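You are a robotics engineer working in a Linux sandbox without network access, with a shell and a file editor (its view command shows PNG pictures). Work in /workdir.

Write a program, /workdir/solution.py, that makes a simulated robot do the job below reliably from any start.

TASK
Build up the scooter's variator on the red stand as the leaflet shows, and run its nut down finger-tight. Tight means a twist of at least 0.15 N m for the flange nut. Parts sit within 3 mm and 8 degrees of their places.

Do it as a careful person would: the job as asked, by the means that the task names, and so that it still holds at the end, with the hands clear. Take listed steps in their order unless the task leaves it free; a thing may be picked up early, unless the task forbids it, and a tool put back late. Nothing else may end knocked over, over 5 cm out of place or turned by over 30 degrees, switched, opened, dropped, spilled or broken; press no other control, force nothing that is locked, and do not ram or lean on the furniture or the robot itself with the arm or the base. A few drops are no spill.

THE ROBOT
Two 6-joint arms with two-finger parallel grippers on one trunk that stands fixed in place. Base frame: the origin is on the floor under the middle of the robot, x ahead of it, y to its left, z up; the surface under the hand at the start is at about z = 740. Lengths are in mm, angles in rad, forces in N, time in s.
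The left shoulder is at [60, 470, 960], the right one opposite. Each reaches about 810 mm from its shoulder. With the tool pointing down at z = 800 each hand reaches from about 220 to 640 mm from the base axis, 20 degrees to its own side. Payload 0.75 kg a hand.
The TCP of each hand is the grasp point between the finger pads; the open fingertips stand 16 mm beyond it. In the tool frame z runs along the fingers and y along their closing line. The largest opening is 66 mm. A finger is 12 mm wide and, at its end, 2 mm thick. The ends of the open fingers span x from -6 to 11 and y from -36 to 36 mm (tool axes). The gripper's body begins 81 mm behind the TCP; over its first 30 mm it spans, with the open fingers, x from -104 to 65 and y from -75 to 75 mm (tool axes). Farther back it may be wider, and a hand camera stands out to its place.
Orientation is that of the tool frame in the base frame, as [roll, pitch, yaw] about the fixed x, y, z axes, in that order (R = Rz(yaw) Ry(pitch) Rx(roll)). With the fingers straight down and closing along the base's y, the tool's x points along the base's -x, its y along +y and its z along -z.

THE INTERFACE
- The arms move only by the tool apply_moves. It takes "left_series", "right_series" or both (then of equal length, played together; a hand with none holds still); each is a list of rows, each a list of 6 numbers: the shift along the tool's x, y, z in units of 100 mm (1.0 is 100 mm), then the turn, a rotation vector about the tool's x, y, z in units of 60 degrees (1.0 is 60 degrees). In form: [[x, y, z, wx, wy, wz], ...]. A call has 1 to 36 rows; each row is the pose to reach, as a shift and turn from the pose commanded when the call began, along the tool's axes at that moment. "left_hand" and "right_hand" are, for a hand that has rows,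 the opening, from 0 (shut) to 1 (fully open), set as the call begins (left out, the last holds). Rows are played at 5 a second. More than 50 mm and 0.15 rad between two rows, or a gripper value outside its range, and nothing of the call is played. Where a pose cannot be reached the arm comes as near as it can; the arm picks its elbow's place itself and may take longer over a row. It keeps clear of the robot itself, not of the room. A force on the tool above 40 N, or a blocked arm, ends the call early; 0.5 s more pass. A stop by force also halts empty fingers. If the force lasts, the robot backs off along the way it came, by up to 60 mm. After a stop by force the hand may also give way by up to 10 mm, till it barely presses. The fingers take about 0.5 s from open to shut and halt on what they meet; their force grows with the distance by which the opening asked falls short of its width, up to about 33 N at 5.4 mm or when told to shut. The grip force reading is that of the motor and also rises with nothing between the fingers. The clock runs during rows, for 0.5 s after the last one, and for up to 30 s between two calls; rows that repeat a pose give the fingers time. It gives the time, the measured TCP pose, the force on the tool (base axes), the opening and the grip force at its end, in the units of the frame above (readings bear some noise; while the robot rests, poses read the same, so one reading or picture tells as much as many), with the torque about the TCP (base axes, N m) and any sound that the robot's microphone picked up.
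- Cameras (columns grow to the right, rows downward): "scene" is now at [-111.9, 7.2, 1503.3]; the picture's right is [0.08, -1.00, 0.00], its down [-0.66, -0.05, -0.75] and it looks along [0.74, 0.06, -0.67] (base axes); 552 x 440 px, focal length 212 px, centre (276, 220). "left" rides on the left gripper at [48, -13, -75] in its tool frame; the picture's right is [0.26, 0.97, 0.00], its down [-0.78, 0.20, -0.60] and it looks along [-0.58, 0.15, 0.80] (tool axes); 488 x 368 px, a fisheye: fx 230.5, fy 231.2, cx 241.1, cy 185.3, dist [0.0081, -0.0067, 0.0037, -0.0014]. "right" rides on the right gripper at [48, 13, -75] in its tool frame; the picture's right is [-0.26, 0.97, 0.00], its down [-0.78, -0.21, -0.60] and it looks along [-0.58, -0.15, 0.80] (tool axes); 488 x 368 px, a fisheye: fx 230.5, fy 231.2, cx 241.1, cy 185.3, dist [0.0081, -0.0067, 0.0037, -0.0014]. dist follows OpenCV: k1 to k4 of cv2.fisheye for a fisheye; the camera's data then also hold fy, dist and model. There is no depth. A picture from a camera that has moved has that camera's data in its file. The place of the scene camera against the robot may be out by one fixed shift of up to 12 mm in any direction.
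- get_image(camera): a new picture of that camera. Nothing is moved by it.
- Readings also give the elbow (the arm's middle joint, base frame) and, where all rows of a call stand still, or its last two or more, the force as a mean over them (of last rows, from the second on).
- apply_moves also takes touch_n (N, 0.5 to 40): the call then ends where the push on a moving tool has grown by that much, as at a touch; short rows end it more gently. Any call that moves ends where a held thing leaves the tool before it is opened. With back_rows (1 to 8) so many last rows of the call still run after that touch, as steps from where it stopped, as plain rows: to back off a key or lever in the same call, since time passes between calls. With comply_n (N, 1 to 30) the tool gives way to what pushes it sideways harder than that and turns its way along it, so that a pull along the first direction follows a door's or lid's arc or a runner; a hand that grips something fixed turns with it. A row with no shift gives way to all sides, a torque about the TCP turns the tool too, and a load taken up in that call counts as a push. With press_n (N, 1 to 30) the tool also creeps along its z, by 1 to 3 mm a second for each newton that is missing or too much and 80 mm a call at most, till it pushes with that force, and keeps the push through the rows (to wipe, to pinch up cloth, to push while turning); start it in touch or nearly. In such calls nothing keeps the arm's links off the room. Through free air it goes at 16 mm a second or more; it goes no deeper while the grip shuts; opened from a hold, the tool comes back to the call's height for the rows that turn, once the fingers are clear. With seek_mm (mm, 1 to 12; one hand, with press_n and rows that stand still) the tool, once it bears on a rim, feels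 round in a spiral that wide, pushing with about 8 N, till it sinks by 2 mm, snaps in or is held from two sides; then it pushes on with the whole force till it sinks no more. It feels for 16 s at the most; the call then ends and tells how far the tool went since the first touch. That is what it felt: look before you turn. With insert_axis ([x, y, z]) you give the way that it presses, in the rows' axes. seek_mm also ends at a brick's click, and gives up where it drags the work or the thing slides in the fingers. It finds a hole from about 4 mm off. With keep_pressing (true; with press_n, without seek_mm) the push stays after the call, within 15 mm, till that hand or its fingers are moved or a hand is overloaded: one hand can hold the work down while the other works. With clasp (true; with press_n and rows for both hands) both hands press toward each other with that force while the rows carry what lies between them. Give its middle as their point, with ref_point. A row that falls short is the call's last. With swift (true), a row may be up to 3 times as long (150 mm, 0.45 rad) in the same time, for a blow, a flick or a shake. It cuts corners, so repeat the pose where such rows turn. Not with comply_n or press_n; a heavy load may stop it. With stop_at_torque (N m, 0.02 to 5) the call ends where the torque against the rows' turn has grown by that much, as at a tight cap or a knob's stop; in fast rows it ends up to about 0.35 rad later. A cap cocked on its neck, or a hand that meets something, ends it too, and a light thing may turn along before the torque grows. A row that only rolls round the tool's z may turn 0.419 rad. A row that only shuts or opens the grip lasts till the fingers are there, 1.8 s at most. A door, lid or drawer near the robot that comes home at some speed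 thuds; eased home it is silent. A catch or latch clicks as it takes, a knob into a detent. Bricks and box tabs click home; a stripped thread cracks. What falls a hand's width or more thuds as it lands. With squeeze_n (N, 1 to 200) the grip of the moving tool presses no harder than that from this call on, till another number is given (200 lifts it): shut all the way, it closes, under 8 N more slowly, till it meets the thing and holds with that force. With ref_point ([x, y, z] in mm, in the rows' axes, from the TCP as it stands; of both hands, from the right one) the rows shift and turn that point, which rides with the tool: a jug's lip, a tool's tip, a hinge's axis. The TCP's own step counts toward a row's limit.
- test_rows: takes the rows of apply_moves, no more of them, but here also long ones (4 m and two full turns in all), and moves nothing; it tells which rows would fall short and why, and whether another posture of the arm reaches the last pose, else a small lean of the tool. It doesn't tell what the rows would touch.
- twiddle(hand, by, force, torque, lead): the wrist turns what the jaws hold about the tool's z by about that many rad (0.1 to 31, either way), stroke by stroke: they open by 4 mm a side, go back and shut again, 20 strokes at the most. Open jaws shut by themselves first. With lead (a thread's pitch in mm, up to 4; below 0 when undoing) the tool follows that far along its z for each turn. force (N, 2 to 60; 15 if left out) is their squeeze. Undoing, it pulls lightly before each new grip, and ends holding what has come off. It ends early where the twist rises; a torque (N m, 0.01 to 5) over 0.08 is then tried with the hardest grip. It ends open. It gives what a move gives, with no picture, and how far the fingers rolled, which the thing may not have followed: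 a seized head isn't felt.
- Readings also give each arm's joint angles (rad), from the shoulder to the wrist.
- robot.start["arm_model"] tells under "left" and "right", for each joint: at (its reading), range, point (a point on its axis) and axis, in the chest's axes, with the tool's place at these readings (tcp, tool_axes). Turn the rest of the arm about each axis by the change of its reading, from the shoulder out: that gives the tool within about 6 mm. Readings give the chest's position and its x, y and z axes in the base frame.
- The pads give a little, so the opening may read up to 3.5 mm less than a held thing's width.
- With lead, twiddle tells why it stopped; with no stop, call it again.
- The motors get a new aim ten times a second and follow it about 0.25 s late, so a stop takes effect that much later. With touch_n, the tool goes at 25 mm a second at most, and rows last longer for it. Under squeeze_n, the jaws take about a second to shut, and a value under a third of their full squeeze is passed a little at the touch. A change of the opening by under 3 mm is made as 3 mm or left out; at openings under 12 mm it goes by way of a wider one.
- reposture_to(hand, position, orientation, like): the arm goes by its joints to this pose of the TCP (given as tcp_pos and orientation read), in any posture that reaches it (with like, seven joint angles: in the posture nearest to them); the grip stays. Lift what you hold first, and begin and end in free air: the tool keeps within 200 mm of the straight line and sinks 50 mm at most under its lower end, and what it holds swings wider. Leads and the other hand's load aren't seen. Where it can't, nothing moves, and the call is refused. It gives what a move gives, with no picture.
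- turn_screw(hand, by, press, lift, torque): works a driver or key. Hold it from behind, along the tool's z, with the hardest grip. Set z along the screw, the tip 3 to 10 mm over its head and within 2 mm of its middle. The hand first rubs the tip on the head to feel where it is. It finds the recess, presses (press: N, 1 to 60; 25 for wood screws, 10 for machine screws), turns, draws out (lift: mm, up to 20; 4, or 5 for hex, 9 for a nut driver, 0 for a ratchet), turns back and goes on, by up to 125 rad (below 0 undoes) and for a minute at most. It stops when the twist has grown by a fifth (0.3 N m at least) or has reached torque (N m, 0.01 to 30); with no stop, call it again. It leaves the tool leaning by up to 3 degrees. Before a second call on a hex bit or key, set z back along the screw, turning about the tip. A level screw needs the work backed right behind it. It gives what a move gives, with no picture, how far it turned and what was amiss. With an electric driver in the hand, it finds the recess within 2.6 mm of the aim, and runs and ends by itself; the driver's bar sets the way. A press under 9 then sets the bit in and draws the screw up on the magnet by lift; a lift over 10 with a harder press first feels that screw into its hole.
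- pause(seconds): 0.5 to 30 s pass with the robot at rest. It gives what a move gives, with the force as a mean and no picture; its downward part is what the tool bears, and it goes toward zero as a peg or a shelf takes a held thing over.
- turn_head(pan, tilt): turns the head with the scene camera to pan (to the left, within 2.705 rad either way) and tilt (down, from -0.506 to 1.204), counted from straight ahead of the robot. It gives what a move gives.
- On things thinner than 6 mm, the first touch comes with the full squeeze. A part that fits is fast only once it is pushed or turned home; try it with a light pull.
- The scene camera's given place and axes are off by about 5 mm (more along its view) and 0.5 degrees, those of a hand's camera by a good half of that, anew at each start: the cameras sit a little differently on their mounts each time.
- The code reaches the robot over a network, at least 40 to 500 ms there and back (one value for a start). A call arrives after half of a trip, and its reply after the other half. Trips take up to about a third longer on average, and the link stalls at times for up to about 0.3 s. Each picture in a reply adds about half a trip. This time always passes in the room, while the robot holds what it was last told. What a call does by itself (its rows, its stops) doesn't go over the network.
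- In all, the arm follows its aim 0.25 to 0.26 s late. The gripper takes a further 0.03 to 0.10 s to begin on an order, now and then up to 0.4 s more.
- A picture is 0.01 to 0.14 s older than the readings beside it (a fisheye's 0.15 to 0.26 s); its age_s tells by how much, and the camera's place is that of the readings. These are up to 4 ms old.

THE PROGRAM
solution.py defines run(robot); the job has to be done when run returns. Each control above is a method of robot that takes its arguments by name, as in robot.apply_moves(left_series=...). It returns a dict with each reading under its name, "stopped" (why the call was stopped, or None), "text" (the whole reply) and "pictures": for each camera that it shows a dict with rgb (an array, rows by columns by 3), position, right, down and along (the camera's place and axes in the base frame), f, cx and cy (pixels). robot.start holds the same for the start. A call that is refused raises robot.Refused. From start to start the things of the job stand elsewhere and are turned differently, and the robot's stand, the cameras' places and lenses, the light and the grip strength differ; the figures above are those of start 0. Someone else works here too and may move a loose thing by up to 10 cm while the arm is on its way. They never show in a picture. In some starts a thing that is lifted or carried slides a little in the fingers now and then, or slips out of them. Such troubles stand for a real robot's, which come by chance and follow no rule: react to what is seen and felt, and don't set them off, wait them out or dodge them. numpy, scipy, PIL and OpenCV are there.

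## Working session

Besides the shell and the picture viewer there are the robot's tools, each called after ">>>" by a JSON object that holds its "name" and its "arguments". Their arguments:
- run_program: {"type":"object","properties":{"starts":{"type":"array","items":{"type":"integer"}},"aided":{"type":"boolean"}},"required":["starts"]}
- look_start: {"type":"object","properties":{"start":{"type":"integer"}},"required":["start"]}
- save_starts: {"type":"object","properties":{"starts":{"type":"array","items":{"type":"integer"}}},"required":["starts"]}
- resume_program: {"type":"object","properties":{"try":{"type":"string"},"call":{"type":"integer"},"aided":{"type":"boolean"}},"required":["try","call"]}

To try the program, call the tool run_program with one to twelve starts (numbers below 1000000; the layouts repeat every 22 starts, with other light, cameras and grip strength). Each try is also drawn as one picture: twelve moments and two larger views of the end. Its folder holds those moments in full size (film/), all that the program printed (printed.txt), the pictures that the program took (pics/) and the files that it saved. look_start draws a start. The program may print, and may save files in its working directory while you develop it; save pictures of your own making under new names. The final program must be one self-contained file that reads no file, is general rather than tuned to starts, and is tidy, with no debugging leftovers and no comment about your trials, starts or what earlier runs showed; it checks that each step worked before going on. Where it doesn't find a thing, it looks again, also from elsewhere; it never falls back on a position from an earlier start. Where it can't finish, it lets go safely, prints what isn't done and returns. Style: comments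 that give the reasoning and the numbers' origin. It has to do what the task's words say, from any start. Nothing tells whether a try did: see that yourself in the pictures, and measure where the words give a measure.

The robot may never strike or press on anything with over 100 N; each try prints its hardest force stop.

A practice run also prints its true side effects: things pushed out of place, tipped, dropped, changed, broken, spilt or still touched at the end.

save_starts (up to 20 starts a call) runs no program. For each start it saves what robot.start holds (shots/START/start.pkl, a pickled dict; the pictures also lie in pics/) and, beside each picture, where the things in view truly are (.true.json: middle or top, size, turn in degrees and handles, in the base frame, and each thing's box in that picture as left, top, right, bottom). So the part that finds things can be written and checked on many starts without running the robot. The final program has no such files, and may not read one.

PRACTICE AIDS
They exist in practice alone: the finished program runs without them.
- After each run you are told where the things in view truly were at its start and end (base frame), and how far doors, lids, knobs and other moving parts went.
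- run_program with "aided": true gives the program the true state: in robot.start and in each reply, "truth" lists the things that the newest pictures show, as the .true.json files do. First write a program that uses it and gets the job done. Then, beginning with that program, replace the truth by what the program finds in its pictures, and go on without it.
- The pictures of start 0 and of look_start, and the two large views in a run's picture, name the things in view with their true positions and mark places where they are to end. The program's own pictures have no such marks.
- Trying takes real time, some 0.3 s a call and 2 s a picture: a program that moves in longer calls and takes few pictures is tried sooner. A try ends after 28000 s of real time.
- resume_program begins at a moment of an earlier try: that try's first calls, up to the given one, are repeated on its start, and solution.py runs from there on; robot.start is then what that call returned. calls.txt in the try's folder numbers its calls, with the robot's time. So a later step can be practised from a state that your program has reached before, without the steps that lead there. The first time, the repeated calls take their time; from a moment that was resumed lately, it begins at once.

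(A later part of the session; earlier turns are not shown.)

```bash
cd /workdir && cat src/k_steps*
```

```text
STEPS = {"boss": 1, "roller": 6, "plate": 1, "slide": 3, "nut": 1}  # as on the leaflet
COVERS = {"plate": "roller", "slide": "plate", "nut": "slide"}  # what each step builds upon
# The least score of a fit that shows a part in its seat; the bare pulley's edges give up to 0.35.
SURE = {"boss": 0.42, "roller": 0.34, "plate": 0.52, "slide": 0.34}
# Where a part is tried in turn (tool x and y, mm). The camera judges x worst, along its view.
SEARCH = (0, 0), (0, 0), (1.8, 0), (-1.8, 0), (0, 1.6), (0, -1.6), (3.5, 0), (-3.5, 0)
SKIRT = STAND.points[np.linalg.norm(STAND.points[:, :2], axis=1) > 61][::3]  # foot and rim


class Fitter(Worker):
    """Builds the variator."""

    home = None  # the stand's pose as it was found
    goal = None  # the place chosen for it to be worked at
    checked = None  # the kind of part last seen to be all in place
    tight = False

    # ------------------------------------------------------------ moving the stand

    def track_of(self, start, goal):
        """The points that the stand's skirt passes on the straight way between two places."""
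        ways = np.linspace(start, goal, 14) - self.bench.stand[:2, 3]
        return np.concatenate([carry(shift(*way) @ self.bench.stand, SKIRT) for way in ways])

    def board_room(self, start, goal):
        gaps = ndimage.distance_transform_edt(self.bench.heights == TABLE) * CELL
        return np.percentile(gaps[cells(self.track_of(start, goal))], 0.3)

    def working_place(self):
        """Where both arms reach all round the stud with the hand upright, clear of the boards.

        The slides go in farthest out and have to be upright, so their side is favoured.
        """
        side = np.sign(sum(part.p[1] for part in self.candidates("slide")))
        places = [np.array([x, y], float) for x in (335, 345, 355, 365) for y in range(-30, 31, 6)]
        return min(places, key=lambda p: abs(p[0] - 338) / 10 + abs(p[1] - 18 * side) / 5
                   - min(self.board_room(p, p), 10))

    def beside(self, near, far, room):
        """The place at or beside a near one from which the way to a far one clears the boards."""
        return min((near + (0, aside) for aside in range(-96, 97, 8)),
                   key=lambda p: abs(p[1] - near[1]) - 10 * min(self.board_room(far, p), room))

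    def haul(self, arm, end, pace, lift):
        """Move the tool and the stand straight to end, pace mm a row and aiming lift mm high."""
        start = arm.tool
        way = gap(end, start)
        length, along = norm(way[:3]), unit(way[:3])
        # The stand takes some 13 N to slide. The arm gives under that, most of all round its
        # shoulder, so the aim runs ahead by a lead that is corrected after each leg.
        outward = unit((start[:3, 3] - SHOULDER[arm.hand]) * [1, 1, 0])
        lead, last = 22 * along - 14 * (along @ outward) * outward + lift * UP, start
        for gone in [*np.arange(15, length - 10, 6 * pace), length]:
            due = nudge(start, way * gone / length)
            arm.follow(arm.line(pose(lead) @ due, last, spacing=pace), free=False)
            behind = (due - arm.tool)[:3, 3] * [1, 1, 0]
            print("  drag behind", behind, arm.reply[arm.hand + "_wrist_force"], "%.0f" % norm(arm.reply[arm.hand + "_wrist_force"]), D6(gap(arm.tool, due)))  #D
            if arm.reply["stopped"] or norm(behind) > 22 or arm.width < 7:  # blocked, or lost
                break
            if self.height(arm, due) > 12.5:  # crept up to its aim, the hand would bear down next
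                break
            lead, last = lead + 0.7 * behind, pose(lead) @ due
        arm.command_known = False  # anchoring the command anew takes the strain off the arm
        self.bench.stand = pose((arm.tool - start)[:3, 3] * [1, 1, 0]) @ self.bench.stand
        self.let_go(arm, max(arm.width, 30), 60)

    def stud_grasp(self, goal):
        """An arm and a grasp low on the stud that hold for the whole way to goal."""
        # The boss, and then the plate's hub, cover the lower part of the stud.
        higher = 25 if self.bench.seats("plate") else 14 if self.bench.seats("boss") else 0
        here, solids = self.bench.stand @ shift(z=higher), self.bench.solids()
        move = shift(*(goal - here[:2, 3]) * 1.15)
        best = np.inf, None, None
        for cost, arm, grasp in self.planner.picks(here, grasps("stand")):
            T = here @ grasp.T
            # Pulled across the pads the round stud creeps out, so a pad's face should push it.
            across = norm(np.cross(T[:3, 1], unit(move[:3, 3])))
            cost += posture_cost(arm, move @ T, 30) + 100 * across ** 2
            if cost < best[0]:
                cost += room_cost(self.bench.clearance(T, 28, solids) - 1)
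                best = min(best, (cost, arm, T), key=lambda option: option[0])
        return best[1:]

    def drag(self, goal):
        """Slide the stand by its bare stud, in a straight line to goal."""
        arm, T = self.stud_grasp(goal)
        if arm is None:
            raise Trouble("the stand is out of reach")
        print("drag", arm.hand, goal, "lean %.0f" % lean(T))  #D
        G = inv(self.bench.stand) @ T
        self.travel(arm, T @ shift(z=-55), 28)
        seen = self.sight(arm.look(), 2 * DEG)
        if seen is None:
            return
        T = seen @ G
        for back in 25, 0:
            arm.glide(T @ shift(z=-back), spacing=6)
            arm.settle(T @ shift(z=-back), 1.5)
        arm.grip(0)
        if 7 < arm.width < 14:  # the stud is 12 mm thick
            self.haul(arm, shift(*(goal - seen[:2, 3])) @ arm.tool, 6, 2)
        else:
            self.let_go(arm, 30, 60)

    def push(self, goal):
        """Push the stand to goal by the pulley's rim, so that nothing built in is touched."""
        here = self.bench.stand[:2, 3]
        along, solids = unit(goal - here), self.bench.solids()
        # A drag may have turned it. The rim sticks to the fingertips, so they can turn it back.
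        most = min(norm(goal - here) / 5, 24)
        twist = np.clip(gap(self.home, self.bench.stand)[5] / DEG, -most, most)

        def astride(centre, swing, tilt):
            """The open fingertips, 66 mm apart, meet the rim 52 mm behind the centre."""
            return (shift(*centre, TABLE + 32) @ rz(heading(along) + swing * DEG) @ shift(x=-52)
                    @ ry(-tilt * DEG) @ DOWN @ pose(-TIPS[0]))

        # Near the robot the hand has to be steep. Far out it leans, which keeps the arm from full
        # stretch, where its joints' friction adds most to the force that is read.
        options = []
        for arm, swing, first, last in itertools.product(self.arms, (0, -15, 15), range(5, 46, 5),
                                                         (25, 35, 45)):
            start = astride(here - 10 * along, swing - twist / 2, first)
            end = astride(goal, swing + twist / 2, last)
            stretch = norm(carry(end, (0, 0, -WRIST)) - SHOULDER[arm.hand])
            cost = (posture_cost(arm, start, 45) + posture_cost(arm, shift(*20 * along) @ end, 30)
                    + abs(swing) + abs(first - 25) + last / 4 + max(stretch - 490, 0) / 3)
            if cost < np.inf:
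                cost += room_cost(self.bench.clearance(start, 66, solids))
            options.append((cost, arm, start, end))
        cost, arm, start, end = min(options, key=lambda option: option[0])
        if cost == np.inf:
            raise Trouble("the stand is out of reach")
        print("push", arm.hand, here, goal, "cost %.0f lean %.0f %.0f twist %.0f" % (cost, lean(start), lean(end), twist))  #D
        self.travel(arm, shift(z=45) @ start, 66)
        arm.glide(start, spacing=6)
        # Aimed level, the giving arm would bear down on the stand and come near the 40 N stop.
        self.haul(arm, end, 2.5, 14)
        self.bench.stand = self.bench.stand @ rz(twist * DEG)

    def seek_stand(self, view):
        """The best fit of a stand that may have gone some way and turned."""
        known, screens = self.bench.stand, self.fitted_solids()
        fit = sight_stand(view, known, screens, 10 * DEG)
        if fit.agree > 0.75:
            return fit
        fits = [sight_stand(view, known @ rz(a * DEG), screens, 10 * DEG)
                for a in (-32, -16, 16, 32)]
        anew = discover_stand(Colours(view))
        if anew:
            T = max((anew.T @ rz(k * PI / 3) for k in range(6)), key=lambda T:
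                    likeness(view, MARKS, [T], 0.8)[0] - 0.15 * norm(gap(T, known)[3:]))
            fits.append(sight_stand(view, T, screens, 2 * DEG))
        return max([fit] + fits, key=lambda fit: fit.agree)

    def relocate_stand(self):
        """Find the stand again after it has moved. False if it does not show."""
        self.stay += 1
        middle = carry(self.bench.stand, 45 * UP)
        for distance in 175, 260, 330:
            for arm in sorted(self.arms, key=lambda arm: norm(arm.tool[:3, 3] - middle)):
                view = self.view_of(arm, middle, distance, off=8)
                if view is None:
                    continue
                fit = self.seek_stand(view)
                known, self.bench.stand = self.bench.stand, fit.T
                if fit.agree > 0.55 and self.sight(view) is not None:
                    self.recalibrate()
                    return True
                self.bench.stand = known
        return False

    def bring_stand_near(self):
        """No hand reaches down upright over the stand where it is put, so slide it nearer."""
        if self.goal is None:
            self.home, self.goal = self.bench.stand, self.working_place()
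        for _ in range(8):
            # Once parts are in, a little creeping under the pushes is let pass.
            if self.bench.from_stud(np.r_[self.goal, 0]) < (25 if self.bench.fitted else 11):
                return
            here = self.bench.stand[:2, 3]
            stop = self.goal if here[0] < self.goal[0] + 25 else self.beside(self.goal, here, 15)
            track = self.track_of(here, stop)
            blocking = [part for part in self.bench.parts
                        if part.failures < 3 and self.bench.from_stud(part.p) > RIM
                        and part.solid[0].distance(carry(inv(part.T), track)).min() < 10]
            print("goal", self.goal, stop, "blocking", [(p.kind, p.p.round()) for p in blocking])  #D
            for part in blocking:
                self.clear_away(part, [self.goal, stop])
            if not blocking:
                self.drag(stop)
                if not self.relocate_stand():
                    raise Trouble("the red stand was lost from sight")
        raise Trouble("the stand could not be brought within reach")

    def put_stand_back(self):
        """The task lets things end 5 cm out of place; the stand is brought to within 3 cm."""
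        home = self.home[:2, 3]
        # The boards are loose and may have been nudged, so they are mapped anew.
        self.bench.chart([Colours(view) for view in self.sweep_bench()])
        for _ in range(8):
            here = self.bench.stand[:2, 3]
            if norm(home - here) < 30:
                return
            stop = here if self.board_room(here, home) > 15 else self.beside(here, home, 22)
            print("room", self.board_room(here, home), self.board_room(stop, home))  #D
            self.push(stop if norm(stop - here) > 10 else home - 12 * unit(home - here))
            if not self.relocate_stand():
                raise Trouble("the red stand was lost from sight")
        raise Trouble("the stand does not slide back")

    # ------------------------------------------------------------ looking at the work

    def stand_in(self, view):
        """The stand's pose as a hand close over it sees it; what is hidden is taken as known."""
        bench, behind = self.bench, copy.copy(view)
        behind.screens = view.screens + self.fitted_solids()
        prior = spread((2, 2, 1), (0.3, 0.3, 0.6))
        fit = fit_edges([behind], STAND, bench.stand, prior, (5, 4, 3, 2, 2))
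        if fit.agree < 0.8:  # it may have caught on the wrong one of the pulley's many rings
            found = sweep(behind, STAND, bench.stand, 2.5 * DEG)[0]
            starts = [pose(view.on_level(view.pixel(found[:3, 3]), TABLE), bench.stand[:3, :3])]
            starts += [pose(aside) @ bench.stand for aside in ring(3.5, 0, 6)]
            other = max((fit_edges([behind], STAND, T, spread((3, 3, 1), (0.3, 0.3, 2)))
                         for T in starts), key=lambda fit: fit.agree)
            fit = other if other.agree > fit.agree + 0.1 else fit
        print("  stand in", view.index, view.arm.hand, "%.2f" % fit.agree, fit.count, D6(gap(fit.T, bench.stand)))  #D
        dev_mark(view, "stand", fit.T)  #D
        if fit.agree < 0.4 and fit.count > 40:
            raise Trouble("the stand is no longer where it was")
        # The stand creeps when it is pushed. The first 1.5 mm may as well be the arm's own error.
        d = gap(fit.T, bench.stand) * [1, 1, 0, 0, 0, 1]
        crept = 1 - 1.5 / max(norm(d[:2]), 1.5) if fit.agree > 0.7 else 0
        bench.stand = nudge(bench.stand, d * max(0.5 * min(fit.count / 400, 1), crept))
        return fit.T

    def work_picture(self, view):
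        """A picture of the stand, placed by the stand itself so that the arm's errors drop out."""
        seen = self.stand_in(view)
        view, move = copy.copy(view), self.bench.stand @ inv(seen)
        view.T, view.screens = move @ view.T, [(shape, move @ T) for shape, T in view.screens]
        return Colours(view), self.bench.stand

    def measure(self, kind, seat, pictures):
        """The fit of a part at its seat, and its pose in the stand's frame."""
        others = [(STAND, np.eye(4))] + [(SHAPES[other], T) for other, T in self.bench.fitted
                                         if T is not seat]
        placed = []
        for colours, stand in pictures:
            placed.append(colours.among([]))
            view = placed[-1].view
            view.T = inv(stand) @ view.T
            view.screens = [(shape, inv(stand) @ T) for shape, T in view.screens] + others
        # A wide search may catch on the edges beside a part, so it has to be clearly better.
        wide = spread(2.5, 6), (6, 5, 4, 3, 3, 2, 2)
        searches, fits = [(seat, spread(1.2, 4), (3, 3, 2, 2), 0), (seat, *wide, 0.03)], []
        if kind == "roller":  # one that has tipped off a wall of its channel covers the same spot
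            tip = np.cross(UP, seat[:3, 2]) * 60 * DEG
            searches += [(nudge(seat, np.r_[2.5 * UP, way * tip]), *wide, 0.1) for way in (1, -1)]
        for start, prior, spans, doubt in searches:
            fit = fit_edges([colours.view for colours in placed], SHAPES[kind], start, prior, spans)
            each = [refit(colours, kind, fit.T, spread(0.5, 1), (2, 2)) for colours in placed]
            fit.score = np.average([one.score for one in each],
                                   weights=[one.count + 1 for one in each]) - doubt
            fits.append(fit)
        _LAST["scores"] = [round(float(fit.score), 2) for fit in fits]  #D
        print("  scores", _LAST["scores"]) if kind == "roller" else None  #D
        fit = max(fits, key=lambda fit: fit.score)
        for colours, one in zip(placed, each):  #D
            dev_mark(colours.view, kind, fit.T, "seat %.2f" % one.score)  #D
        return fit

    def sits_well(self, kind, seat, fit):
        """The task allows 3 mm and 8 degrees; the plate must also leave room for the slides."""
        off = gap(inv(seat) @ fit.T, np.eye(4))
        angles = off[3:5] if kind in ("boss", "roller", "nut") else off[3:]
        print("  seat", kind, "%.2f %.2f %d" % (fit.score, fit.agree, fit.count), P6(fit.T), D6(off))  #D
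        return (fit.score > SURE[kind] and np.abs(off[:3]).max() < 2.8
                and norm(angles) < (2 if kind == "plate" else 6.5) * DEG)

    def inspect(self, arm, kind, seats):
        """Check some seats from two sides, or from four when in doubt. True if all is well.

        A part that does not sit well is listed as loose again, so that it is built in anew.
        """
        bench, pictures = self.bench, []
        middle = np.mean([seat[:3, 3] for seat in seats], 0)
        for tilt, swings in (22, (-55, 45)), (0, (-130, 110)):  # slanting views tell the height
            for swing in swings:
                target = carry(bench.stand, middle)
                view = self.view_of(arm, target, 145, lean=tilt, swing=swing, off=8)
                if view is not None:
                    pictures.append(self.work_picture(view))
            fits = [(seat, self.measure(kind, seat, pictures)) for seat in seats if pictures]
            wrong = [(seat, fit) for seat, fit in fits if not self.sits_well(kind, seat, fit)]
            if not wrong:
                self.checked = kind if len(seats) == STEPS[kind] else None
                return True
        self.checked = None
        for seat, fit in wrong:
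            print(f"a {kind} does not sit well")
            bench.fitted = [item for item in bench.fitted if item[1] is not seat]
            if fit.score > SURE[kind]:
                bench.parts.append(Part(COLOUR[kind], bench.stand @ fit.T, kind))
        note_small_parts([colours for colours, _ in pictures], bench)
        return False

    # ------------------------------------------------------------ building in

    def aim(self, arm, kind, grasp, seat):
        """The tool's pose with the held part in its seat, from one picture of both."""
        place = self.stand_in(self.check_hold(arm, kind, grasp)) @ seat
        T = place @ grasp.T
        if kind == "nut" and lean(T) < 8:  # the wrist turns it, so the hand has to be upright
            T = pose(place[:3, 3]) @ upright(-T[:3, 2]) @ pose(-place[:3, 3]) @ T
        if arm.joints(T, -0.05) is None or lean(T) > LEAN[kind] + 8:
            raise Trouble(f"the {kind} has turned in the fingers")
        return T

    def height(self, arm, T):
        return (arm.tool - T)[2, 3]

    def check_down(self, arm, kind, T, mm):
        print("  down", D6(gap(arm.tool, T)), arm.reply[arm.hand + "_wrist_force"])  #D
        if abs(self.height(arm, T)) > mm:
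            raise Trouble(f"the {kind} does not come to rest at the height of its seat")

    def attempts(self, arm, kind, grasp, seat, top):
        """Lower a part at the opening that it meets at this height over its seat, again and again.

        Yields the tool's pose with the part in its seat. If the caller finds that the part has
        not gone in, it is lifted, measured anew and tried a little aside.
        """
        for aside in [(x, y) for x, y in SEARCH if kind != "roller" or x == 0]:
            T = self.aim(arm, kind, grasp, seat) @ shift(*aside)
            arm.glide(shift(z=top + 4) @ T, spacing=3)
            arm.settle(shift(z=top + 4) @ T, 0.9)
            print("  feel", aside, "over", D6(gap(arm.tool, T)), "top %.1f" % top)  #D
            yield T
            arm.glide(shift(z=top + 10) @ T)
        raise Trouble(f"the {kind} does not go in")

    def lower(self, arm, T, z):
        """Bear down towards z over T. Returns how high over T the hand comes to rest."""
        arm.glide(shift(z=z) @ T, spacing=2.5, free=False)
        print("  then", D6(gap(arm.tool, T)), "aim %.1f" % z, arm.reply[arm.hand + "_wrist_force"])  #D
        return self.height(arm, T)

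    def thread_on(self, arm, kind, grasp, seat, coax=None):
        """Get a part at least 4.5 mm down over the tip of the stud."""
        top = STUD_TOP + foot(SHAPES[kind], seat) - seat[2, 3]
        for T in self.attempts(arm, kind, grasp, seat, top):
            if self.lower(arm, T, top - 8) > top - 6 and coax:
                coax()
                print("  coaxed", (arm.tool - T)[:3, 3])  #D
            if self.height(arm, T) < top - 4.5:
                return T

    def fit_boss(self, arm, grasp, seat):
        T = self.thread_on(arm, "boss", grasp, seat)
        # The fingertips stay over the pulley's hub (40 mm high); the boss slides the rest.
        tips = carry(T, TIPS)[:, 2].mean() - TABLE
        arm.glide(shift(z=max(44 - tips, 3)) @ T, spacing=5, free=False)
        self.check_down(arm, "boss", T, 20)

    def fit_roller(self, arm, grasp, seat):
        # Its underside meets the top of the channel's walls 7 mm over the seat.
        for T in self.attempts(arm, "roller", grasp, seat, 7):
            # The fingertips, too thick for the channel, stop on its walls.
            enough = max(5.2, TABLE + WALLS - carry(T, TIPS)[:, 2].min() + 2)
            if self.lower(arm, T, enough - 3.5) < enough:
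                return

    def fit_plate(self, arm, grasp, seat):
        T = self.thread_on(arm, "plate", grasp, seat)
        arm.glide(shift(z=10) @ T, spacing=4, free=False)
        # More of the stand shows from here, to turn the notches onto the ribs by.
        T = self.aim(arm, "plate", grasp, seat)
        arm.glide(shift(z=5) @ T, spacing=3, free=False)
        arm.glide(T, spacing=3, free=False)
        self.check_down(arm, "plate", T, 8)

    def fit_slide(self, arm, grasp, seat):
        # Its lower end meets the top of the rib 9 mm over the seat.
        for T in self.attempts(arm, "slide", grasp, seat, 9):
            if self.lower(arm, T, 1) > 3:
                arm.press(6, 6)
            if self.height(arm, T) < 4.5:
                arm.press(10, 10)
            # The plate tips by some 4 mm under the push, so a slide that only stands on the edge
            # of its notch gets to about 3 mm over the seat, and one that is home to well below.
            if self.height(arm, T) < 1.2:
                return self.check_down(arm, "slide", T, 9)

    def fit_nut(self, arm, grasp, seat):
        def twirl():
            """Turned to and fro under a light push, the nut finds the stud's plain tip."""
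            first = -1.4 * np.sign(arm.read[5])
            for angle in first, -first:
                arm.roll(angle, 0.1, press_n=4, stop_at_torque=0.2)

        self.thread_on(arm, "nut", grasp, seat, twirl)
        arm.roll(2 * PI, 0.1, press_n=4, stop_at_torque=0.2)

    def build_in(self, kind):
        """Fetch a part, put it into a free seat, let go and look whether it sits well."""
        arm, grasp = self.fetch(kind)
        seat = self.planner.seating(arm, kind, grasp, self.bench.solids())[1]
        self.travel(arm, shift(z=ENTRY[kind]) @ self.bench.stand @ seat @ grasp.T)
        fit = {"boss": self.fit_boss, "roller": self.fit_roller, "plate": self.fit_plate,
               "slide": self.fit_slide, "nut": self.fit_nut}[kind]
        fit(arm, grasp, seat)
        self.bench.fitted.append((kind, seat))
        if kind == "nut":
            return
        arm.held = None
        arm.grip(grasp.width + (5 if kind == "roller" else 8))
        arm.withdraw(shift(z=40) @ arm.tool @ shift(z=-10))
        self.inspect(arm, kind, [seat])

    # ------------------------------------------------------------ running the nut down

    def nut_in(self, arm, height):
        """The nut's pose as the open hand round it sees it, and its height: the old, if unclear."""
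        view = arm.look()
        stand, colours = self.stand_in(view), Colours(view)
        flats = heading((inv(stand) @ view.tool)[:, 0])
        fit = max((refit(colours, "nut", stand @ shift(z=z) @ rz(flats + angle * DEG),
                         spread((0.4, 0.4, 3), (1, 1, 10)))
                   for z in range(73, 86, 3) for angle in (-20, 0, 20)), key=lambda fit: fit.score)
        T = inv(stand) @ fit.T
        print("  nut %.2f" % fit.score, P6(T))  #D
        dev_mark(view, "nut", fit.T)  #D
        height = T[2, 3] if fit.score > 0.5 else height
        return pose(carry(stand, height * UP)) @ rz(heading(fit.T[:, 0])), height

    def grip_nut(self, arm, nut, aside):
        """Shut the fingers on two flats, the tips 1.5 mm over the flange, the wrist wound back."""
        holds = [nut @ rz(k * PI / 3) @ DOWN @ shift(-aside, 0, -13.2) for k in range(6)]
        holds = [T for T in holds if arm.joints(T, 0.05) is not None]
        if not holds:
            raise Trouble("the nut is out of reach")
        T = min(holds, key=lambda T: arm.joints(T)[5])
        arm.follow([arm.joints(T)])
        arm.settle(T)
        arm.grip(0)
        if arm.width < 14:  # the bare stud is 12 mm thick
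            self.bench.fitted.pop()
            raise Trouble("the nut is not on the stud")

    def run_nut_down(self):
        """Stroke by stroke of the wrist, 1.25 mm a turn, till it has twice stopped on the twist."""
        top = self.bench.stand @ shift(z=95)
        arm = min(self.arms, key=lambda arm: norm((arm.tool - top)[:3, 3]))
        arm.held, stops, stopped, height = None, 0, False, 80
        if norm((arm.tool - top)[:2, 3]) > 8:
            for above in 25, 0:
                self.travel(arm, shift(z=above) @ pose(top[:3, 3]) @ DOWN, 44)
        for _ in range(20):
            arm.grip(34)
            nut, height = self.nut_in(arm, height)
            # The nut's middle is 79 mm up where the thread takes it, and 72 mm on the hub.
            stops += stopped and height < 75.5
            if stops == 2:
                self.tight = True
                return self.let_go(arm, 40, 70)
            if stopped:  # a slow short stroke asks for more; past 0.5 rad the pads would jump
                self.grip_nut(arm, nut, 2)
                arm.roll(0.4, 0.02, stop_at_torque=0.28)
            else:
                self.grip_nut(arm, nut, 0)
                push = {"press_n": 4} if height > 78.5 else {}  # till the thread has it
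                arm.roll(2 * PI, 0.1, stop_at_torque=0.18, **push)
            stopped = "torque" in (arm.reply["stopped"] or "")
            print("  stroke", "q5 %.2f" % arm.read[5], "w %.1f" % arm.width, arm.reply[arm.hand + "_torque"], stopped)  #D
            if stopped and height > 77:  # it binds far from home: ease it, never force it
                arm.roll(-1.5, 0.1)
                stopped = False
        raise Trouble("the nut does not get tight")

    # ------------------------------------------------------------ the whole job

    def rise(self):
        """Lift the hands straight out of whatever they are at."""
        for arm in self.arms:
            if not arm.held and arm.width < 30:
                arm.grip(arm.width + 6)
            arm.withdraw(arm.at(self.raised(arm, arm.q, TABLE + 150)))

    def circle_stand(self):
        """Pictures of the stand from all round."""
        views = [self.view_of(arm, carry(self.bench.stand, 30 * UP), 200, swing=swing, off=12)
                 for arm in self.arms for swing in (-60, 60)]
        return [view for view in views if view]

    def recover(self):
        """After a mishap nothing is taken as known: empty the hands and look at all again."""
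        self.checked = None
        self.rise()
        if not self.relocate_stand():
            print("the red stand does not show clearly; something may be lying on it")
        for arm in self.arms:
            if arm.held:
                self.lay(arm)
        close = self.circle_stand()
        self.take_stock(self.sweep_bench(), close)

    def left(self):
        return [kind for kind, count in STEPS.items() if len(self.bench.seats(kind)) < count]

    def take_a_step(self):
        """Build in the next part, unless something else has to come first."""
        bench, kind = self.bench, self.left()[0]
        for part in bench.parts:
            if part.colour == "grey" and bench.at_stand(part) and part.failures < 3:
                return self.clear_away(part, [])
        # Each part was checked as it went in, but a later one may have jogged it.
        below = COVERS.get(kind, self.checked)
        if below != self.checked:
            return self.inspect(self.nearer_arm(bench.stand[:3, 3]), below, bench.seats(below))
        self.bring_stand_near()
        self.build_in(kind)
        dev_save(self, "%s%d" % (kind, len(bench.seats(kind)))) if kind != "nut" else None  #D

    def assemble(self):
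        """Go through the steps, recovering from each mishap, till the nut is tight."""
        upset = False
        for _ in range(60):
            self.mind_the_time()
            try:
                if upset:
                    self.recover()
                upset = False
                if not self.left():
                    return self.run_nut_down()
                self.take_a_step()
            except TimeoutError:
                raise
            except Exception as trouble:
                print(trouble)
                isinstance(trouble, Trouble) or __import__("traceback").print_exc()  #D
                upset = True
        raise Trouble("too much has gone wrong")

    def stand_back(self):
        self.rise()
        for arm in self.arms:
            if arm.held:
                self.lay(arm)
            self.park(arm)


def run(robot):
    robot = Counter(robot)  #D
    fitter = Fitter(robot)
    try:
        fitter.get_to_know()
        dev_save(fitter, "survey")  #D
        fitter.assemble()
        print("the variator is built and its nut is tight")
        fitter.put_stand_back()
        print("the stand is back in its place")
    except Exception as error:
        __import__("traceback").print_exc()  #D
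        print(f"stopping: {error}")
        undone = fitter.left() + ["tightening the nut"] * (not fitter.tight)
        print("not done: " + ", ".join(undone + ["putting the stand back"] * (fitter.stay > 0)))
    try:
        fitter.stand_back()
    except Exception as error:
        print(f"the hands could not be drawn back: {error}")
    dev_dump()  #D
```

View /tmp/m.png

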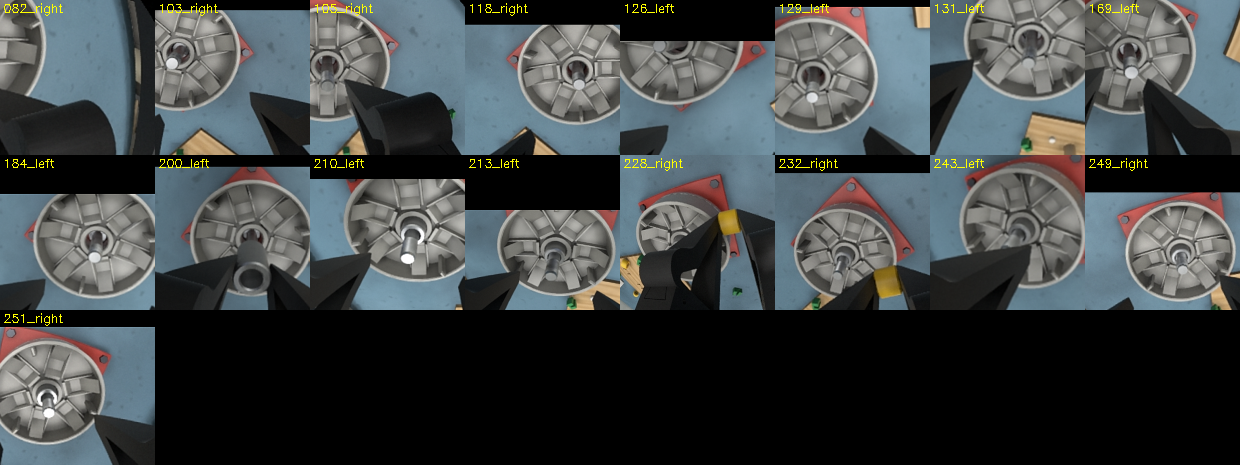

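```bash
cd /workdir && cat src/j_job* src/g_bench*
```

```text
# ---------------------------------------------------------------- the job

PATIENCE = 3600  # s; the job takes about 1200 s when nothing goes wrong


class Worker:
    """Moves the arms about the bench and keeps the picture of the bench up to date."""

    def __init__(self, robot):
        self.robot = robot
        self.arms = [Arm(robot, hand) for hand in HANDS]
        self.bench = Bench()
        self.planner = Planner(self.bench, self.arms)
        self.sightings, self.stay, self.sweeps = [], 0, 0
        self.carried = None  # the part last taken, with its grasp

    def mind_the_time(self):
        if max(arm.reply["t"] for arm in self.arms) > PATIENCE:
            raise TimeoutError("too much has gone wrong")

    # ------------------------------------------------------------ getting about

    def raised(self, arm, q, z):
        """The posture with the tool at least at height z, drawn in where the reach demands."""
        T = arm.at(q)
        inward = unit((SHOULDER[arm.hand] - T[:3, 3]) * [1, 1, 0])
        for back in range(0, 200, 4):
            higher = arm.joints(pose(inward * back + UP * max(z - T[2, 3], 0)) @ T, -0.07)
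            if higher is not None:
                return higher
        return q

    def route(self, arm, goal, opening):
        """Up, across by the joints and down again, as low as leaves 14 mm of room."""
        solids, opening = self.bench.solids(), max(opening, arm.width)

        def room(q):
            return self.bench.clearance(arm.at(q), opening, solids, arm.held)

        def between(a, b):
            n = int(np.abs((b - a) * [28, 28, 20, 10, 10, 7.5]).max()) + 1  # about 20 mm apart
            return [a + (b - a) * (i + 1) / n for i in range(n)]

        ends = arm.tool[2, 3], arm.at(goal)[2, 3]
        tight = min(room(arm.q), room(goal)) - 1
        best = (-np.inf, None)
        for z in [min(ends)] + list(np.arange(max(ends), max(max(ends), 960) + 1, 20)):
            a, b = self.raised(arm, arm.q, z), self.raised(arm, goal, z)
            lifts, across = between(arm.q, a) + between(b, goal), between(a, b)
            spare = min(min(map(room, across)) - 14, min(map(room, lifts)) - min(tight, 5))
            if spare > best[0]:
                best = spare, [a, b, goal]
            if spare >= 0:
                break
        return best[1]

    def travel(self, arm, T, opening=None):
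        """Go to a pose clear of everything, the other hand making way."""
        goal = arm.joints(T)
        if goal is None:
            raise Trouble("a pose is out of reach")
        for other in self.arms:
            if other is not arm and norm((other.tool - T)[:2, 3]) < 380:
                self.park(other)
        for _ in range(3):
            if not arm.follow(self.route(arm, goal, opening or 0), opening=opening):
                arm.glide(shift(z=20) @ arm.tool)
            elif norm((arm.tool - T)[:3, 3]) < 25:
                print("   arrived", D6(gap(arm.tool, T))) if norm((arm.tool - T)[:3, 3]) > 6 else None  #D
                return
            print("   short", D6(gap(arm.tool, T)), arm.read, goal)  #D
        raise Trouble("the arm does not get to where it was sent")

    def park(self, arm):
        home = shift(300, arm.side * 440, 960) @ DOWN
        if norm((arm.tool - home)[:3, 3]) > 40:
            arm.follow(self.route(arm, arm.joints(home), 0))

    def viewpoint(self, arm, p, distance, lean=10, swing=0, off=15):
        """A free pose from which p shows ahead of the fingers, off degrees from the tool's axis."""
        sight = turn(unit(np.cross(UP, -arm.mount[:3, 3])) * off * DEG)[:3, 2]
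        outward = heading(p - SHOULDER[arm.hand])
        solids = self.bench.solids()
        options = itertools.product((0, 30, 70), range(0, 60, 10), (0, 25, -25, 60, -60))
        for farther, more, aside in sorted(options, key=lambda o: o[0] + o[1] + abs(o[2]) / 2):
            T = rz(outward + (swing + aside) * DEG) @ ry(-(lean + more) * DEG) @ DOWN
            T = pose(p - carry(T, arm.mount[:3, 3] + (distance + farther) * sight)) @ T
            if arm.joints(T, 0.05) is None or self.bench.clearance(T, 66, solids, arm.held) <= 12:
                continue
            eye = carry(T, arm.mount[:3, 3])
            sightline = eye + np.outer(np.linspace(0, 1 - 25 / distance, 30), p - eye)
            if self.bench.stand is None or self.bench.from_stud(p) < RIM \
                    or self.bench.room(sightline, np.zeros(30), self.bench.assembly()) > 8:
                return T
        return None

    def view_of(self, arm, p, distance, **options):
        T = self.viewpoint(arm, p, distance, **options)
        if T is None:
            return None
        self.travel(arm, T, opening=None if arm.held else 66)
        return arm.look()

    # ------------------------------------------------------------ the stand and the calibration

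    def fitted_solids(self):
        return self.bench.assembly()[1:]

    def sight(self, view, search=0.0):
        """The stand's pose as this picture shows it, or None; it also serves the calibration."""
        fit = sight_stand(view, self.bench.stand, self.fitted_solids(), search)
        print("  stand in", view.index, view.arm.hand, "%.2f" % fit.agree, fit.count, D6(gap(fit.T, self.bench.stand)))  #D
        dev_mark(view, "stand", fit.T)  #D
        if fit.agree < 0.55 or fit.count < 120:
            return None
        self.sightings.append(Sighting(view, fit, self.stay))
        return fit.T

    def recalibrate(self):
        self.bench.stand = calibrate(self.arms, self.sightings[:16] + self.sightings[16:][-16:])

    def sweep_bench(self):
        """Pictures of all the bench that the arms can reach, each time from other places."""
        views, n = [], self.sweeps
        self.sweeps += 1
        for arm in self.arms:
            for x, y in (290, 370), (450, 400), (600, 340), (610, 110), (440, 150), (300, 110):
                p = np.array([x + 30 * np.sin(2 * n), arm.side * (y + 40 * np.sin(n)), TABLE])
                views.append(self.view_of(arm, p, 250, lean=5, swing=25 * np.sin(4 * n), off=8))
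            self.park(arm)
        return [view for view in views if view]

    def find_stand(self, views):
        """Find the stand, and calibrate both arms on it."""
        fits = [(discover_stand(Colours(view)), view) for view in views]
        fits = [(fit.agree * min(fit.count / 700, 1), fit.T) for fit, _ in fits if fit]
        print("discover", [(round(s, 2), P6(T)) for s, T in fits])  #D
        if not fits or max(score for score, _ in fits) < 0.4:
            return False
        T = max(fits, key=lambda item: item[0])[1]
        self.bench.stand = shift(T[0, 3], T[1, 3], TABLE) @ rz(heading(T[:, 0]))
        # Views that differ in lean and roll tell the wrist's offsets apart. The first arm looks
        # once more at the end, which shows if someone has moved the stand meanwhile.
        ways = list(itertools.product(self.arms, ((0, 75), (35, 0), (0, -75))))
        close = [self.view_of(arm, carry(self.bench.stand, 45 * UP), 190, lean=lean, swing=swing,
                              off=5) for arm, (lean, swing) in ways + [(self.arms[0], (15, -30))]]
        close = self.close_views = [view for view in close if view]
        self.sightings.clear()
        seen = [(view, self.sight(view, 10 * DEG)) for view in close]
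        seen = [(view, T) for view, T in seen if T is not None]
        if {view.arm for view, _ in seen} != set(self.arms):
            return False
        marks = [sum(likeness(view, MARKS, [T @ rz(k * PI / 3)], 0.8)[0] for view, T in seen)
                 for k in range(6)]
        print("marks", np.array(marks))  #D
        for sighting in self.sightings:
            sighting.seen = sighting.seen @ rz(np.argmax(marks) * PI / 3)
        self.recalibrate()
        # Pictures of a stand at rest now agree to about 1 mm, or 3 mm if taken from afar.
        apart = max(self.bench.from_stud((view.place().T @ sighting.seen)[:3, 3])
                    for (view, _), sighting in zip(seen, self.sightings))
        print("  apart %.1f" % apart)  #D
        if apart > 4 and self.sweeps < 3:
            return False
        # With the cameras placed better, the fits are made anew, and in the wide views too.
        self.sightings.clear()
        for view in close + views:
            if norm(view.eye - self.bench.stand[:3, 3]) < 340:
                T = self.sight(view.place(), 3 * DEG)
                if T is not None and self.bench.from_stud(T[:3, 3]) > 6:
                    self.sightings.pop()
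        self.recalibrate()
        return True

    # ------------------------------------------------------------ the loose parts

    def take_stock(self, wide, close):
        """List what lies about, from wide views of the bench and close views of the stand."""
        pictures = [Colours(view.place()) for view in wide + close]
        if not self.bench.fixtures:
            self.bench.find_leaflet(pictures)
        self.bench.chart(pictures)
        for kind in "plate", "boss":
            if not self.bench.seats(kind) and not self.candidates(kind):
                note_steel_part(pictures, self.bench, kind, pictures[len(wide):])
        note_small_parts(pictures, self.bench)
        for colours in pictures:
            forget_missing(colours, self.bench)
        print([(p.kind or p.colour, p.p.round().tolist()) for p in self.bench.parts])  #D

    def get_to_know(self):
        for _ in range(4):
            views = self.sweep_bench()
            for arm in self.arms:
                arm.find_fingers([view for view in views if view.arm is arm])
            if self.find_stand([view.place() for view in views]):
                return self.take_stock(views, self.close_views)
        raise Trouble("the red stand was not found")

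    def nearer_arm(self, p):
        return min(self.arms, key=lambda arm: norm((p - SHOULDER[arm.hand])[:2]))

    def examine(self, part):
        """Tell from close by what a part is and how it lies. False if it is not there."""
        self.mind_the_time()
        bench, grey = self.bench, part.colour == "grey"
        kinds = [part.kind] if grey else [kind for kind in COLOUR if COLOUR[kind] == part.colour]
        arm, size = self.nearer_arm(part.p), SHAPES[kinds[0]].radius
        strayed = bench.at_stand(part)
        around, pictures, fits = [], [], []
        for swing in 0, 65, -65:
            view = self.view_of(arm, part.p, 125 + size, swing=swing)
            if view is None:
                continue
            around.append(Colours(view))
            colours = around[-1].among(bench.assembly())
            spots = [view.on_level(view.pixel(p), part.p[2])
                     for p, _, _ in patches(colours, bench, part.colour, part)]
            spots = [p for p in spots if norm(p - part.p) < size + 14]
            if grey and strayed or colours.dazzled(part.p):  # there it makes no patch of its own
                spots.append(part.p)
            if not spots:
                if pictures or strayed:
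                    continue
                break
            pictures.append(colours)
            found = recognise(colours, kinds, min(spots, key=lambda p: norm(p - part.p)), bench)
            fits += distinct(found + ([track(colours, part.kind, part.T)] if part.kind else []), 4)
            if len(pictures) > 1:
                fits = [cross_check(pictures, fit) for fit in fits]
            fits = distinct(fits, 4)
            print("  examine", view.index, [(f.kind, "%.2f" % f.score, P6(f.T)) for f in fits[:2]])  #D
            dev_mark(view, fits[0].kind, fits[0].T, "%.2f" % fits[0].score)  #D
            lead = fits[0].score - max([fit.score for fit in fits[1:]] + [0])
            # Steel mirrors, and near a board's edge the height is open: both need two pictures.
            plain = not grey and not strayed and len(bench.floors(part.p, size + 3)) == 1
            if (fits[0].score > 0.45 and lead > 0.04 if len(pictures) > 1 else
                    fits[0].score > 0.6 and lead > 0.1 and plain):
                break
        bench.parts.remove(part)
        fit = fits[0] if fits else None
        if fit and any(norm((fit.T - T)[:3, 3]) < 5 for _, T in bench.assembly()):
            fit = None  # that one is built in already
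        # A coloured thing that keeps showing badly is still there, so the best guess has to do.
        if fit and fit.score > (0.25 if grey or part.failures < 2 else 0.08):
            part.kind, part.T = fit.kind, resting(pictures[-1].view, fit, bench)
            # The same thing may have been listed twice, from two sides.
            bench.parts = [other for other in bench.parts if other.colour != part.colour
                           or norm((other.p - part.p)[:2]) > 11] + [part]
        elif grey:
            bench.decoys.append(part.p)
        elif fit and part.failures < 2:
            part.kind, part.failures = None, part.failures + 1
            bench.parts.append(part)
        for colours in around:
            forget_missing(colours, bench)
        note_small_parts(around[-1:], bench)
        return part in bench.parts and part.kind is not None

    def check_hold(self, arm, kind, grasp):
        """Measure how the part sits in the fingers now. Returns the picture that showed it."""
        view = arm.look()
        view.held = None
        colours, shape, expected = Colours(view.place()), SHAPES[kind], view.tool @ inv(grasp.T)
        # Faces that lie flat on the pads leave a part free only to slide and to swing between them.
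        prior = spread((2.5, 0.8, 2.5), 10 if grasp.rough else (0.8, 10, 0.8), view.tool)

        def best(starts):
            return max((refit(colours, kind, T, prior, (5, 4, 3, 3, 2, 2)) for T in starts),
                       key=lambda fit: fit.score)

        fit = best([expected, sweep(view, shape, expected, 0.05, 1.5)[0]])
        if fit.score < 0.45:  # it may have slid along the pads, or swung between them
            moves = [shift(x, 0, z) @ pose(PAD) @ ry(angle * DEG) @ pose(-PAD)
                     for x in (-4, 0, 4) for z in (0, 5) for angle in (-20, 0, 20)]
            slid = best([view.tool @ move @ inv(grasp.T) for move in moves])
            fit = slid if slid.score > fit.score + 0.1 else fit
        print("  hold", view.index, "w %.1f" % arm.width, "%.2f %.2f %d" % (fit.score, fit.agree, fit.count), D6(gap(inv(view.tool) @ fit.T, inv(grasp.T))))  #D
        dev_mark(view, kind, fit.T, "hold %.2f" % fit.score)  #D
        grasp.seen = fit.score > 0.3
        if grasp.seen:
            grasp.T = inv(fit.T) @ view.tool
        arm.held = view.held = shape, inv(grasp.T)
        return view.place()

    def take(self, part, arm, grasp, opening):
        """Pick a part up. False if it was no longer where it had been seen, or did not come."""
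        lift = max(ENTRY[part.kind] * (self.bench.from_stud(part.p) < RIM), 30)
        self.travel(arm, part.T @ grasp.T @ shift(z=-30), opening)
        colours = Colours(arm.look()).among(self.bench.assembly())
        fit = track(colours, part.kind, part.T)
        print("  pre-grasp", colours.view.index, "%.2f" % fit.score, D6(gap(fit.T, part.T)))  #D
        dev_mark(colours.view, part.kind, fit.T, "pre %.2f" % fit.score)  #D
        if fit.score > 0.3:
            part.T = fit.T
        elif part.failures < 2:  # a part that stays put but shows badly is taken all the same
            return False
        T = part.T @ grasp.T
        for back in 14, 0:
            arm.glide(T @ shift(z=-back), spacing=5)
            arm.settle(T @ shift(z=-back))
        print("  at grasp", D6(gap(inv(T) @ arm.tool, np.eye(4))))  #D
        # Closing draws the part to the middle, but leaves it as it lay in the other directions.
        off = inv(T) @ arm.tool
        grasp.T = grasp.T @ shift(off[0, 3], 0, off[2, 3])
        if off[2, 3] < -2:  # the fingertips stand on something: take the strain off them
            arm.command_known = False
        arm.grip(0)
        if grasp.holds(arm.width):
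            arm.glide(shift(z=lift) @ T, spacing=6)
            if grasp.holds(arm.width):
                self.bench.parts.remove(part)
                self.carried = part, grasp
                self.check_hold(arm, part.kind, grasp)
                return True
            if arm.width > 4:
                arm.glide(shift(z=3) @ T, spacing=6, free=False)
        print(f"the {part.kind} is not in the fingers as planned")
        part.misses.append(T)
        self.let_go(arm, max(opening, arm.width + 6))
        return False

    def let_go(self, arm, opening, away=30):
        arm.held = None
        arm.grip(opening)
        arm.withdraw(arm.tool @ shift(z=-away))

    def lay(self, arm, keep_clear=()):
        """Set the held part down on the mat, as near to the way it goes in as can be."""
        part, grasp = self.carried
        spots, solids = self.planner.spots(arm, part, keep_clear), self.bench.solids()
        T = self.planner.laying(arm, part, grasp, spots, solids)[1]
        if not spots:
            raise Trouble(f"there is no place to put the {part.kind}")
        if T is None:  # it sits askew in the fingers, and has to settle as it will
            T = pose(spots[0]) @ DOWN @ inv(grasp.T)
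            T = shift(z=max(foot(SHAPES[part.kind], T) + TABLE - T[2, 3], 17)) @ T
        self.planner.shunned.append(T[:2, 3])  # till the place has proved good
        self.travel(arm, shift(z=22) @ T @ grasp.T)
        self.check_hold(arm, part.kind, grasp)
        arm.glide(shift(z=3) @ T @ grasp.T, spacing=5)
        arm.press(2, 7)
        part.T, part.laid = arm.tool @ inv(grasp.T), part.laid + 1
        part.failures, part.misses = 0, []
        if part.p[2] - foot(SHAPES[part.kind], part.T) > TABLE + 12:
            raise Trouble(f"the {part.kind} does not get down to the mat")
        self.planner.shunned.pop()
        print("  laid", P6(part.T), "foot %.1f" % (part.p[2] - foot(SHAPES[part.kind], part.T)), "lean %.0f" % lean(arm.tool))  #D
        self.let_go(arm, arm.width + 10)
        self.bench.parts.append(part)

    def clear_away(self, part, keep_clear):
        """Move a part that is in the way to a free place."""
        if part in self.bench.parts and self.examine(part):
            plan = self.planner.plan(part, False, keep_clear)
            if plan and self.take(part, *plan[:3]):
                self.lay(plan[0], keep_clear)
            else:
                part.failures += 1

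    def candidates(self, kind):
        found = [part for part in self.bench.parts
                 if part.kind == kind or part.kind is None and part.colour == COLOUR[kind]]
        return sorted(found, key=lambda part: (part.failures, self.bench.from_stud(part.p) > RIM,
                                               -part.laid, part.kind is None, part.p[0]))

    def fetch(self, kind):
        """Get a part into a hand, held so that it can be built in. Returns arm and grasp."""
        for _ in range(16):
            if not self.candidates(kind):
                raise Trouble(f"no {kind} is in sight")
            part = self.candidates(kind)[0]
            if not self.examine(part) or part.kind != kind:
                continue
            plan = self.planner.plan(part)
            if plan and self.take(part, *plan[:3]):
                arm, grasp, _, direct = plan
                cost = self.planner.seating(arm, kind, grasp, self.bench.solids())[0]
                if direct and cost < np.inf and (grasp.seen or part.laid > 2):
                    return arm, grasp
                self.lay(arm)
                continue
            part.failures += 1
            if plan is None and part.failures > 3:
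                break
            if plan is None and part.failures > 1:  # its neighbours may leave the fingers no room
                for other in [other for other in self.bench.parts if other is not part]:
                    if norm(other.p - part.p) < other.solid[0].radius + part.solid[0].radius + 25:
                        self.clear_away(other, [part.p[:2]])
        raise Trouble(f"the {kind} could not be picked up")


# ---------------------------------------------------------------- the bench and what is on it

BOARD = TABLE + 9  # top of the two parts boards
CLOTH = TABLE + 45  # folds of the duster
CELL = 3.0
GRID = np.mgrid[170:800:CELL, -600:600:CELL].transpose(1, 2, 0)
COLOUR = {"boss": "grey", "plate": "grey", "roller": "yellow", "nut": "yellow", "slide": "green"}
LUMP = Shape(3.0)  # stands in for a small thing that has not been looked at closely
LUMP.tube(0, 14, -12, 12)


def cells(points):
    """The index of the cells of GRID over which some points lie."""
    index = np.round((np.asarray(points)[..., :2] - GRID[0, 0]) / CELL).astype(int)
    index = np.clip(index, 0, np.array(GRID.shape[:2]) - 1)
    return index[..., 0], index[..., 1]


class Part:
    """A loose thing; its kind is None till it has been looked at closely."""

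    def __init__(self, colour, T, kind=None):
        self.colour, self.T, self.kind = colour, T, kind
        self.failures = self.laid = 0
        self.misses = []  # tool poses at which the fingers shut and did not get it

    @property
    def p(self):
        return self.T[:3, 3]

    @property
    def solid(self):
        return SHAPES.get(self.kind, LUMP), self.T

    def like_a_miss(self, tool):
        """For each miss, whether this grasp comes and closes within 20 degrees of it."""
        return [tool[:3, 2] @ T[:3, 2] > 0.94 and abs(tool[:3, 1] @ T[:3, 1]) > 0.94
                for T in self.misses]


@functools.lru_cache(None)
def gripper_points(opening):
    """Points on the gripper (tool frame) and the room each needs beyond the fingertips'."""
    points = []
    for back in 0, 2, 4.5, 8, 12, 17, 24, 32, 41, 51, 62, 77:
        xs = np.linspace(-1.2 - 0.36 * back, 8.5 + 0.21 * back + 6 * (back > 55), 5)
        ys = opening / 2 + np.linspace(0.08 * back, min(2.8 + 0.42 * back, 27), 3)
        points += itertools.product(xs, np.r_[ys, -ys], [15.7 - back])
    # The body as the task gives it, the camera in front of it and the wrist behind it.
    points += itertools.product(np.linspace(-104, 65, 13), np.linspace(-75, 75, 11), [-81])
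    points += itertools.product(np.linspace(-104, 65, 7), np.linspace(-75, 75, 7), [-111])
    points += itertools.product((35, 48, 61), (-28, -14, 0, 14, 28), [-68])
    points = np.r_[np.array(points), ring(50, -140, 16), ring(50, -175, 16)]
    return points, np.clip((8 - points[:, 2]) / 20, 0, 4)


class Bench:
    """What is known of the bench: its heights, the stand, and the parts."""

    def __init__(self):
        self.stand = None
        self.fitted = []  # (kind, pose in the stand's frame) of what is already built in
        self.parts = []
        self.heights = np.full(GRID.shape[:2], TABLE)
        self.fixtures = []  # the leaflet, once it is seen
        self.decoys = []  # places where something looked like a steel part only from afar

    def floor(self, points):
        return self.heights[cells(points)]

    def from_stud(self, p):
        return np.inf if self.stand is None else norm((p - self.stand[:3, 3])[:2])

    def at_stand(self, part):
        """Whether a loose part may be lying on the pulley or leaning against it."""
        return bool(self.from_stud(part.p) < RIM + part.solid[0].radius - 6)

    def seats(self, kind):
        return [T for other, T in self.fitted if other == kind]

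    def floors(self, p, radius):
        """The levels that a thing at p may be resting on."""
        if self.from_stud(p) < RIM:  # the plate, or else the pulley's floor and its walls
            return TABLE + np.array([PLATE_TOP] if self.seats("plate") else [31, 38])
        levels = np.minimum(self.floor(p + ring(radius, 0, 12)), BOARD)
        on_foot = self.stand is not None and np.abs(carry(inv(self.stand), p)[:2]).max() < 70
        return np.unique(np.r_[levels, [TABLE + 11] * bool(on_foot)])

    def assembly(self):
        if self.stand is None:
            return []
        return [(STAND, self.stand)] + [(SHAPES[kind], self.stand @ T) for kind, T in self.fitted]

    def solids(self, but=None):
        return self.fixtures + self.assembly() + [p.solid for p in self.parts if p is not but]

    def room(self, points, margins, solids):
        """The least distance of some points from everything, less their margins."""
        floor = self.floor(points)
        # Pegs and rails stand up to 8 mm over the boards; only fingertips are let that low.
        room = points[:, 2] - floor - 2 * margins * (floor == BOARD)
        for shape, T in solids:
            near = np.flatnonzero(((points - T[:3, 3]) ** 2).sum(1) < (shape.radius + 25) ** 2)
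            if len(near):
                room[near] = np.minimum(room[near], shape.distance(carry(inv(T), points[near])))
        return (room - margins).min()

    def clearance(self, tool, opening, solids=None, held=None):
        points, margins = gripper_points(round(opening))
        if held:
            corners = carry(held[1], held[0].corners)
            points, margins = np.r_[points, corners], np.r_[margins, np.zeros(len(corners))]
        return self.room(carry(tool, points), margins, self.solids() if solids is None else solids)

    def chart(self, pictures):
        """Map the boards and the duster from pictures sorted by colour."""
        points = np.dstack([GRID, np.full(GRID.shape[:2], BOARD)])
        mat, wood, cloth = np.zeros((3, *GRID.shape[:2]))
        for colours in pictures:
            view = colours.view
            uv = view.pixel(points).astype(np.float32)
            near = np.linalg.norm(points - view.eye, axis=-1) < 420
            free = ~colours.covered(self.fixtures + self.assembly(), 2)
            yellow = np.zeros_like(free)
            for _, area, pixels in colours.blobs(colours.masks["yellow"], BOARD):
                if area > 1800:  # more than three rollers side by side
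                    yellow |= pixels
            for votes, mask in (mat, colours.mat), (wood, colours.wood), (cloth, yellow):
                mask = (mask & free).astype(np.uint8)
                votes += near * cv2.remap(mask, uv, None, cv2.INTER_NEAREST)
        self.heights[:] = TABLE
        for votes, height in (wood - mat - cloth, BOARD), (cloth - mat - wood, CLOTH):
            mask = ndimage.binary_opening(votes > 0, iterations=2).astype(np.uint8)
            for outline in cv2.findContours(mask, cv2.RETR_EXTERNAL, cv2.CHAIN_APPROX_SIMPLE)[0]:
                # Parts leave holes in a board's picture, but a board is convex.
                outline = cv2.convexHull(outline) if height == BOARD else outline
                if cv2.contourArea(outline) * CELL ** 2 > 1500:
                    cv2.fillPoly(self.heights, [outline], height)

    def find_leaflet(self, pictures):
        """The leaflet stands on the front edge of the one large pale patch behind the stand."""
        edge = []
        for colours in pictures:
            pale = colours.masks["grey"] & (colours.light > 1.0)
            pale = ndimage.binary_opening(pale & ~colours.covered(self.assembly(), 3), iterations=2)
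            for _, area, pixels in colours.blobs(pale, TABLE):
                x, y, _ = colours.view.on_level(np.argwhere(pixels)[:, ::-1], TABLE).T
                for strip in range(-450, 450, 10):
                    near = x[(np.abs(y - strip) < 5) & (x > 560) & (x < 850)]
                    if area > 20000 and len(near) > 5:
                        edge.append((near.min(), strip))
        if len(edge) < 20:
            return

        def on_line(angle):
            ahead = np.array(edge) @ [np.cos(angle), np.sin(angle)]
            near = np.abs(ahead - ahead[:, None]) < 4
            return near[near.sum(1).argmax()]

        angle = max(np.radians(np.arange(-15, 15.1, 0.5)), key=lambda a: on_line(a).sum())
        x, y = (np.array(edge)[on_line(angle)] @ rz(angle)[:2, :2]).T
        leaflet = Shape(3.0)  # it leans back by more than 1 in 4
        leaflet.block([(back, end, z) for end in (y.min() - 5, y.max() + 5)
                       for back, z in ((0, 0), (75, 300), (190, 0))])
        # Its lowest strip is in shadow, so it begins some 4 mm before its pale patch does.
        self.fixtures = [(leaflet, rz(angle) @ shift(np.median(x) - 4, 0, TABLE))]
        print("leaflet", angle / DEG, np.median(x), y.min(), y.max())  #D

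    def in_bounds(self, p):
        return (GRID[0, 0, 0] < p[0] < 780 and abs(p[1]) < 540
                and (self.floor(p + ring(8, 0, 6)) < CLOTH).all())
```

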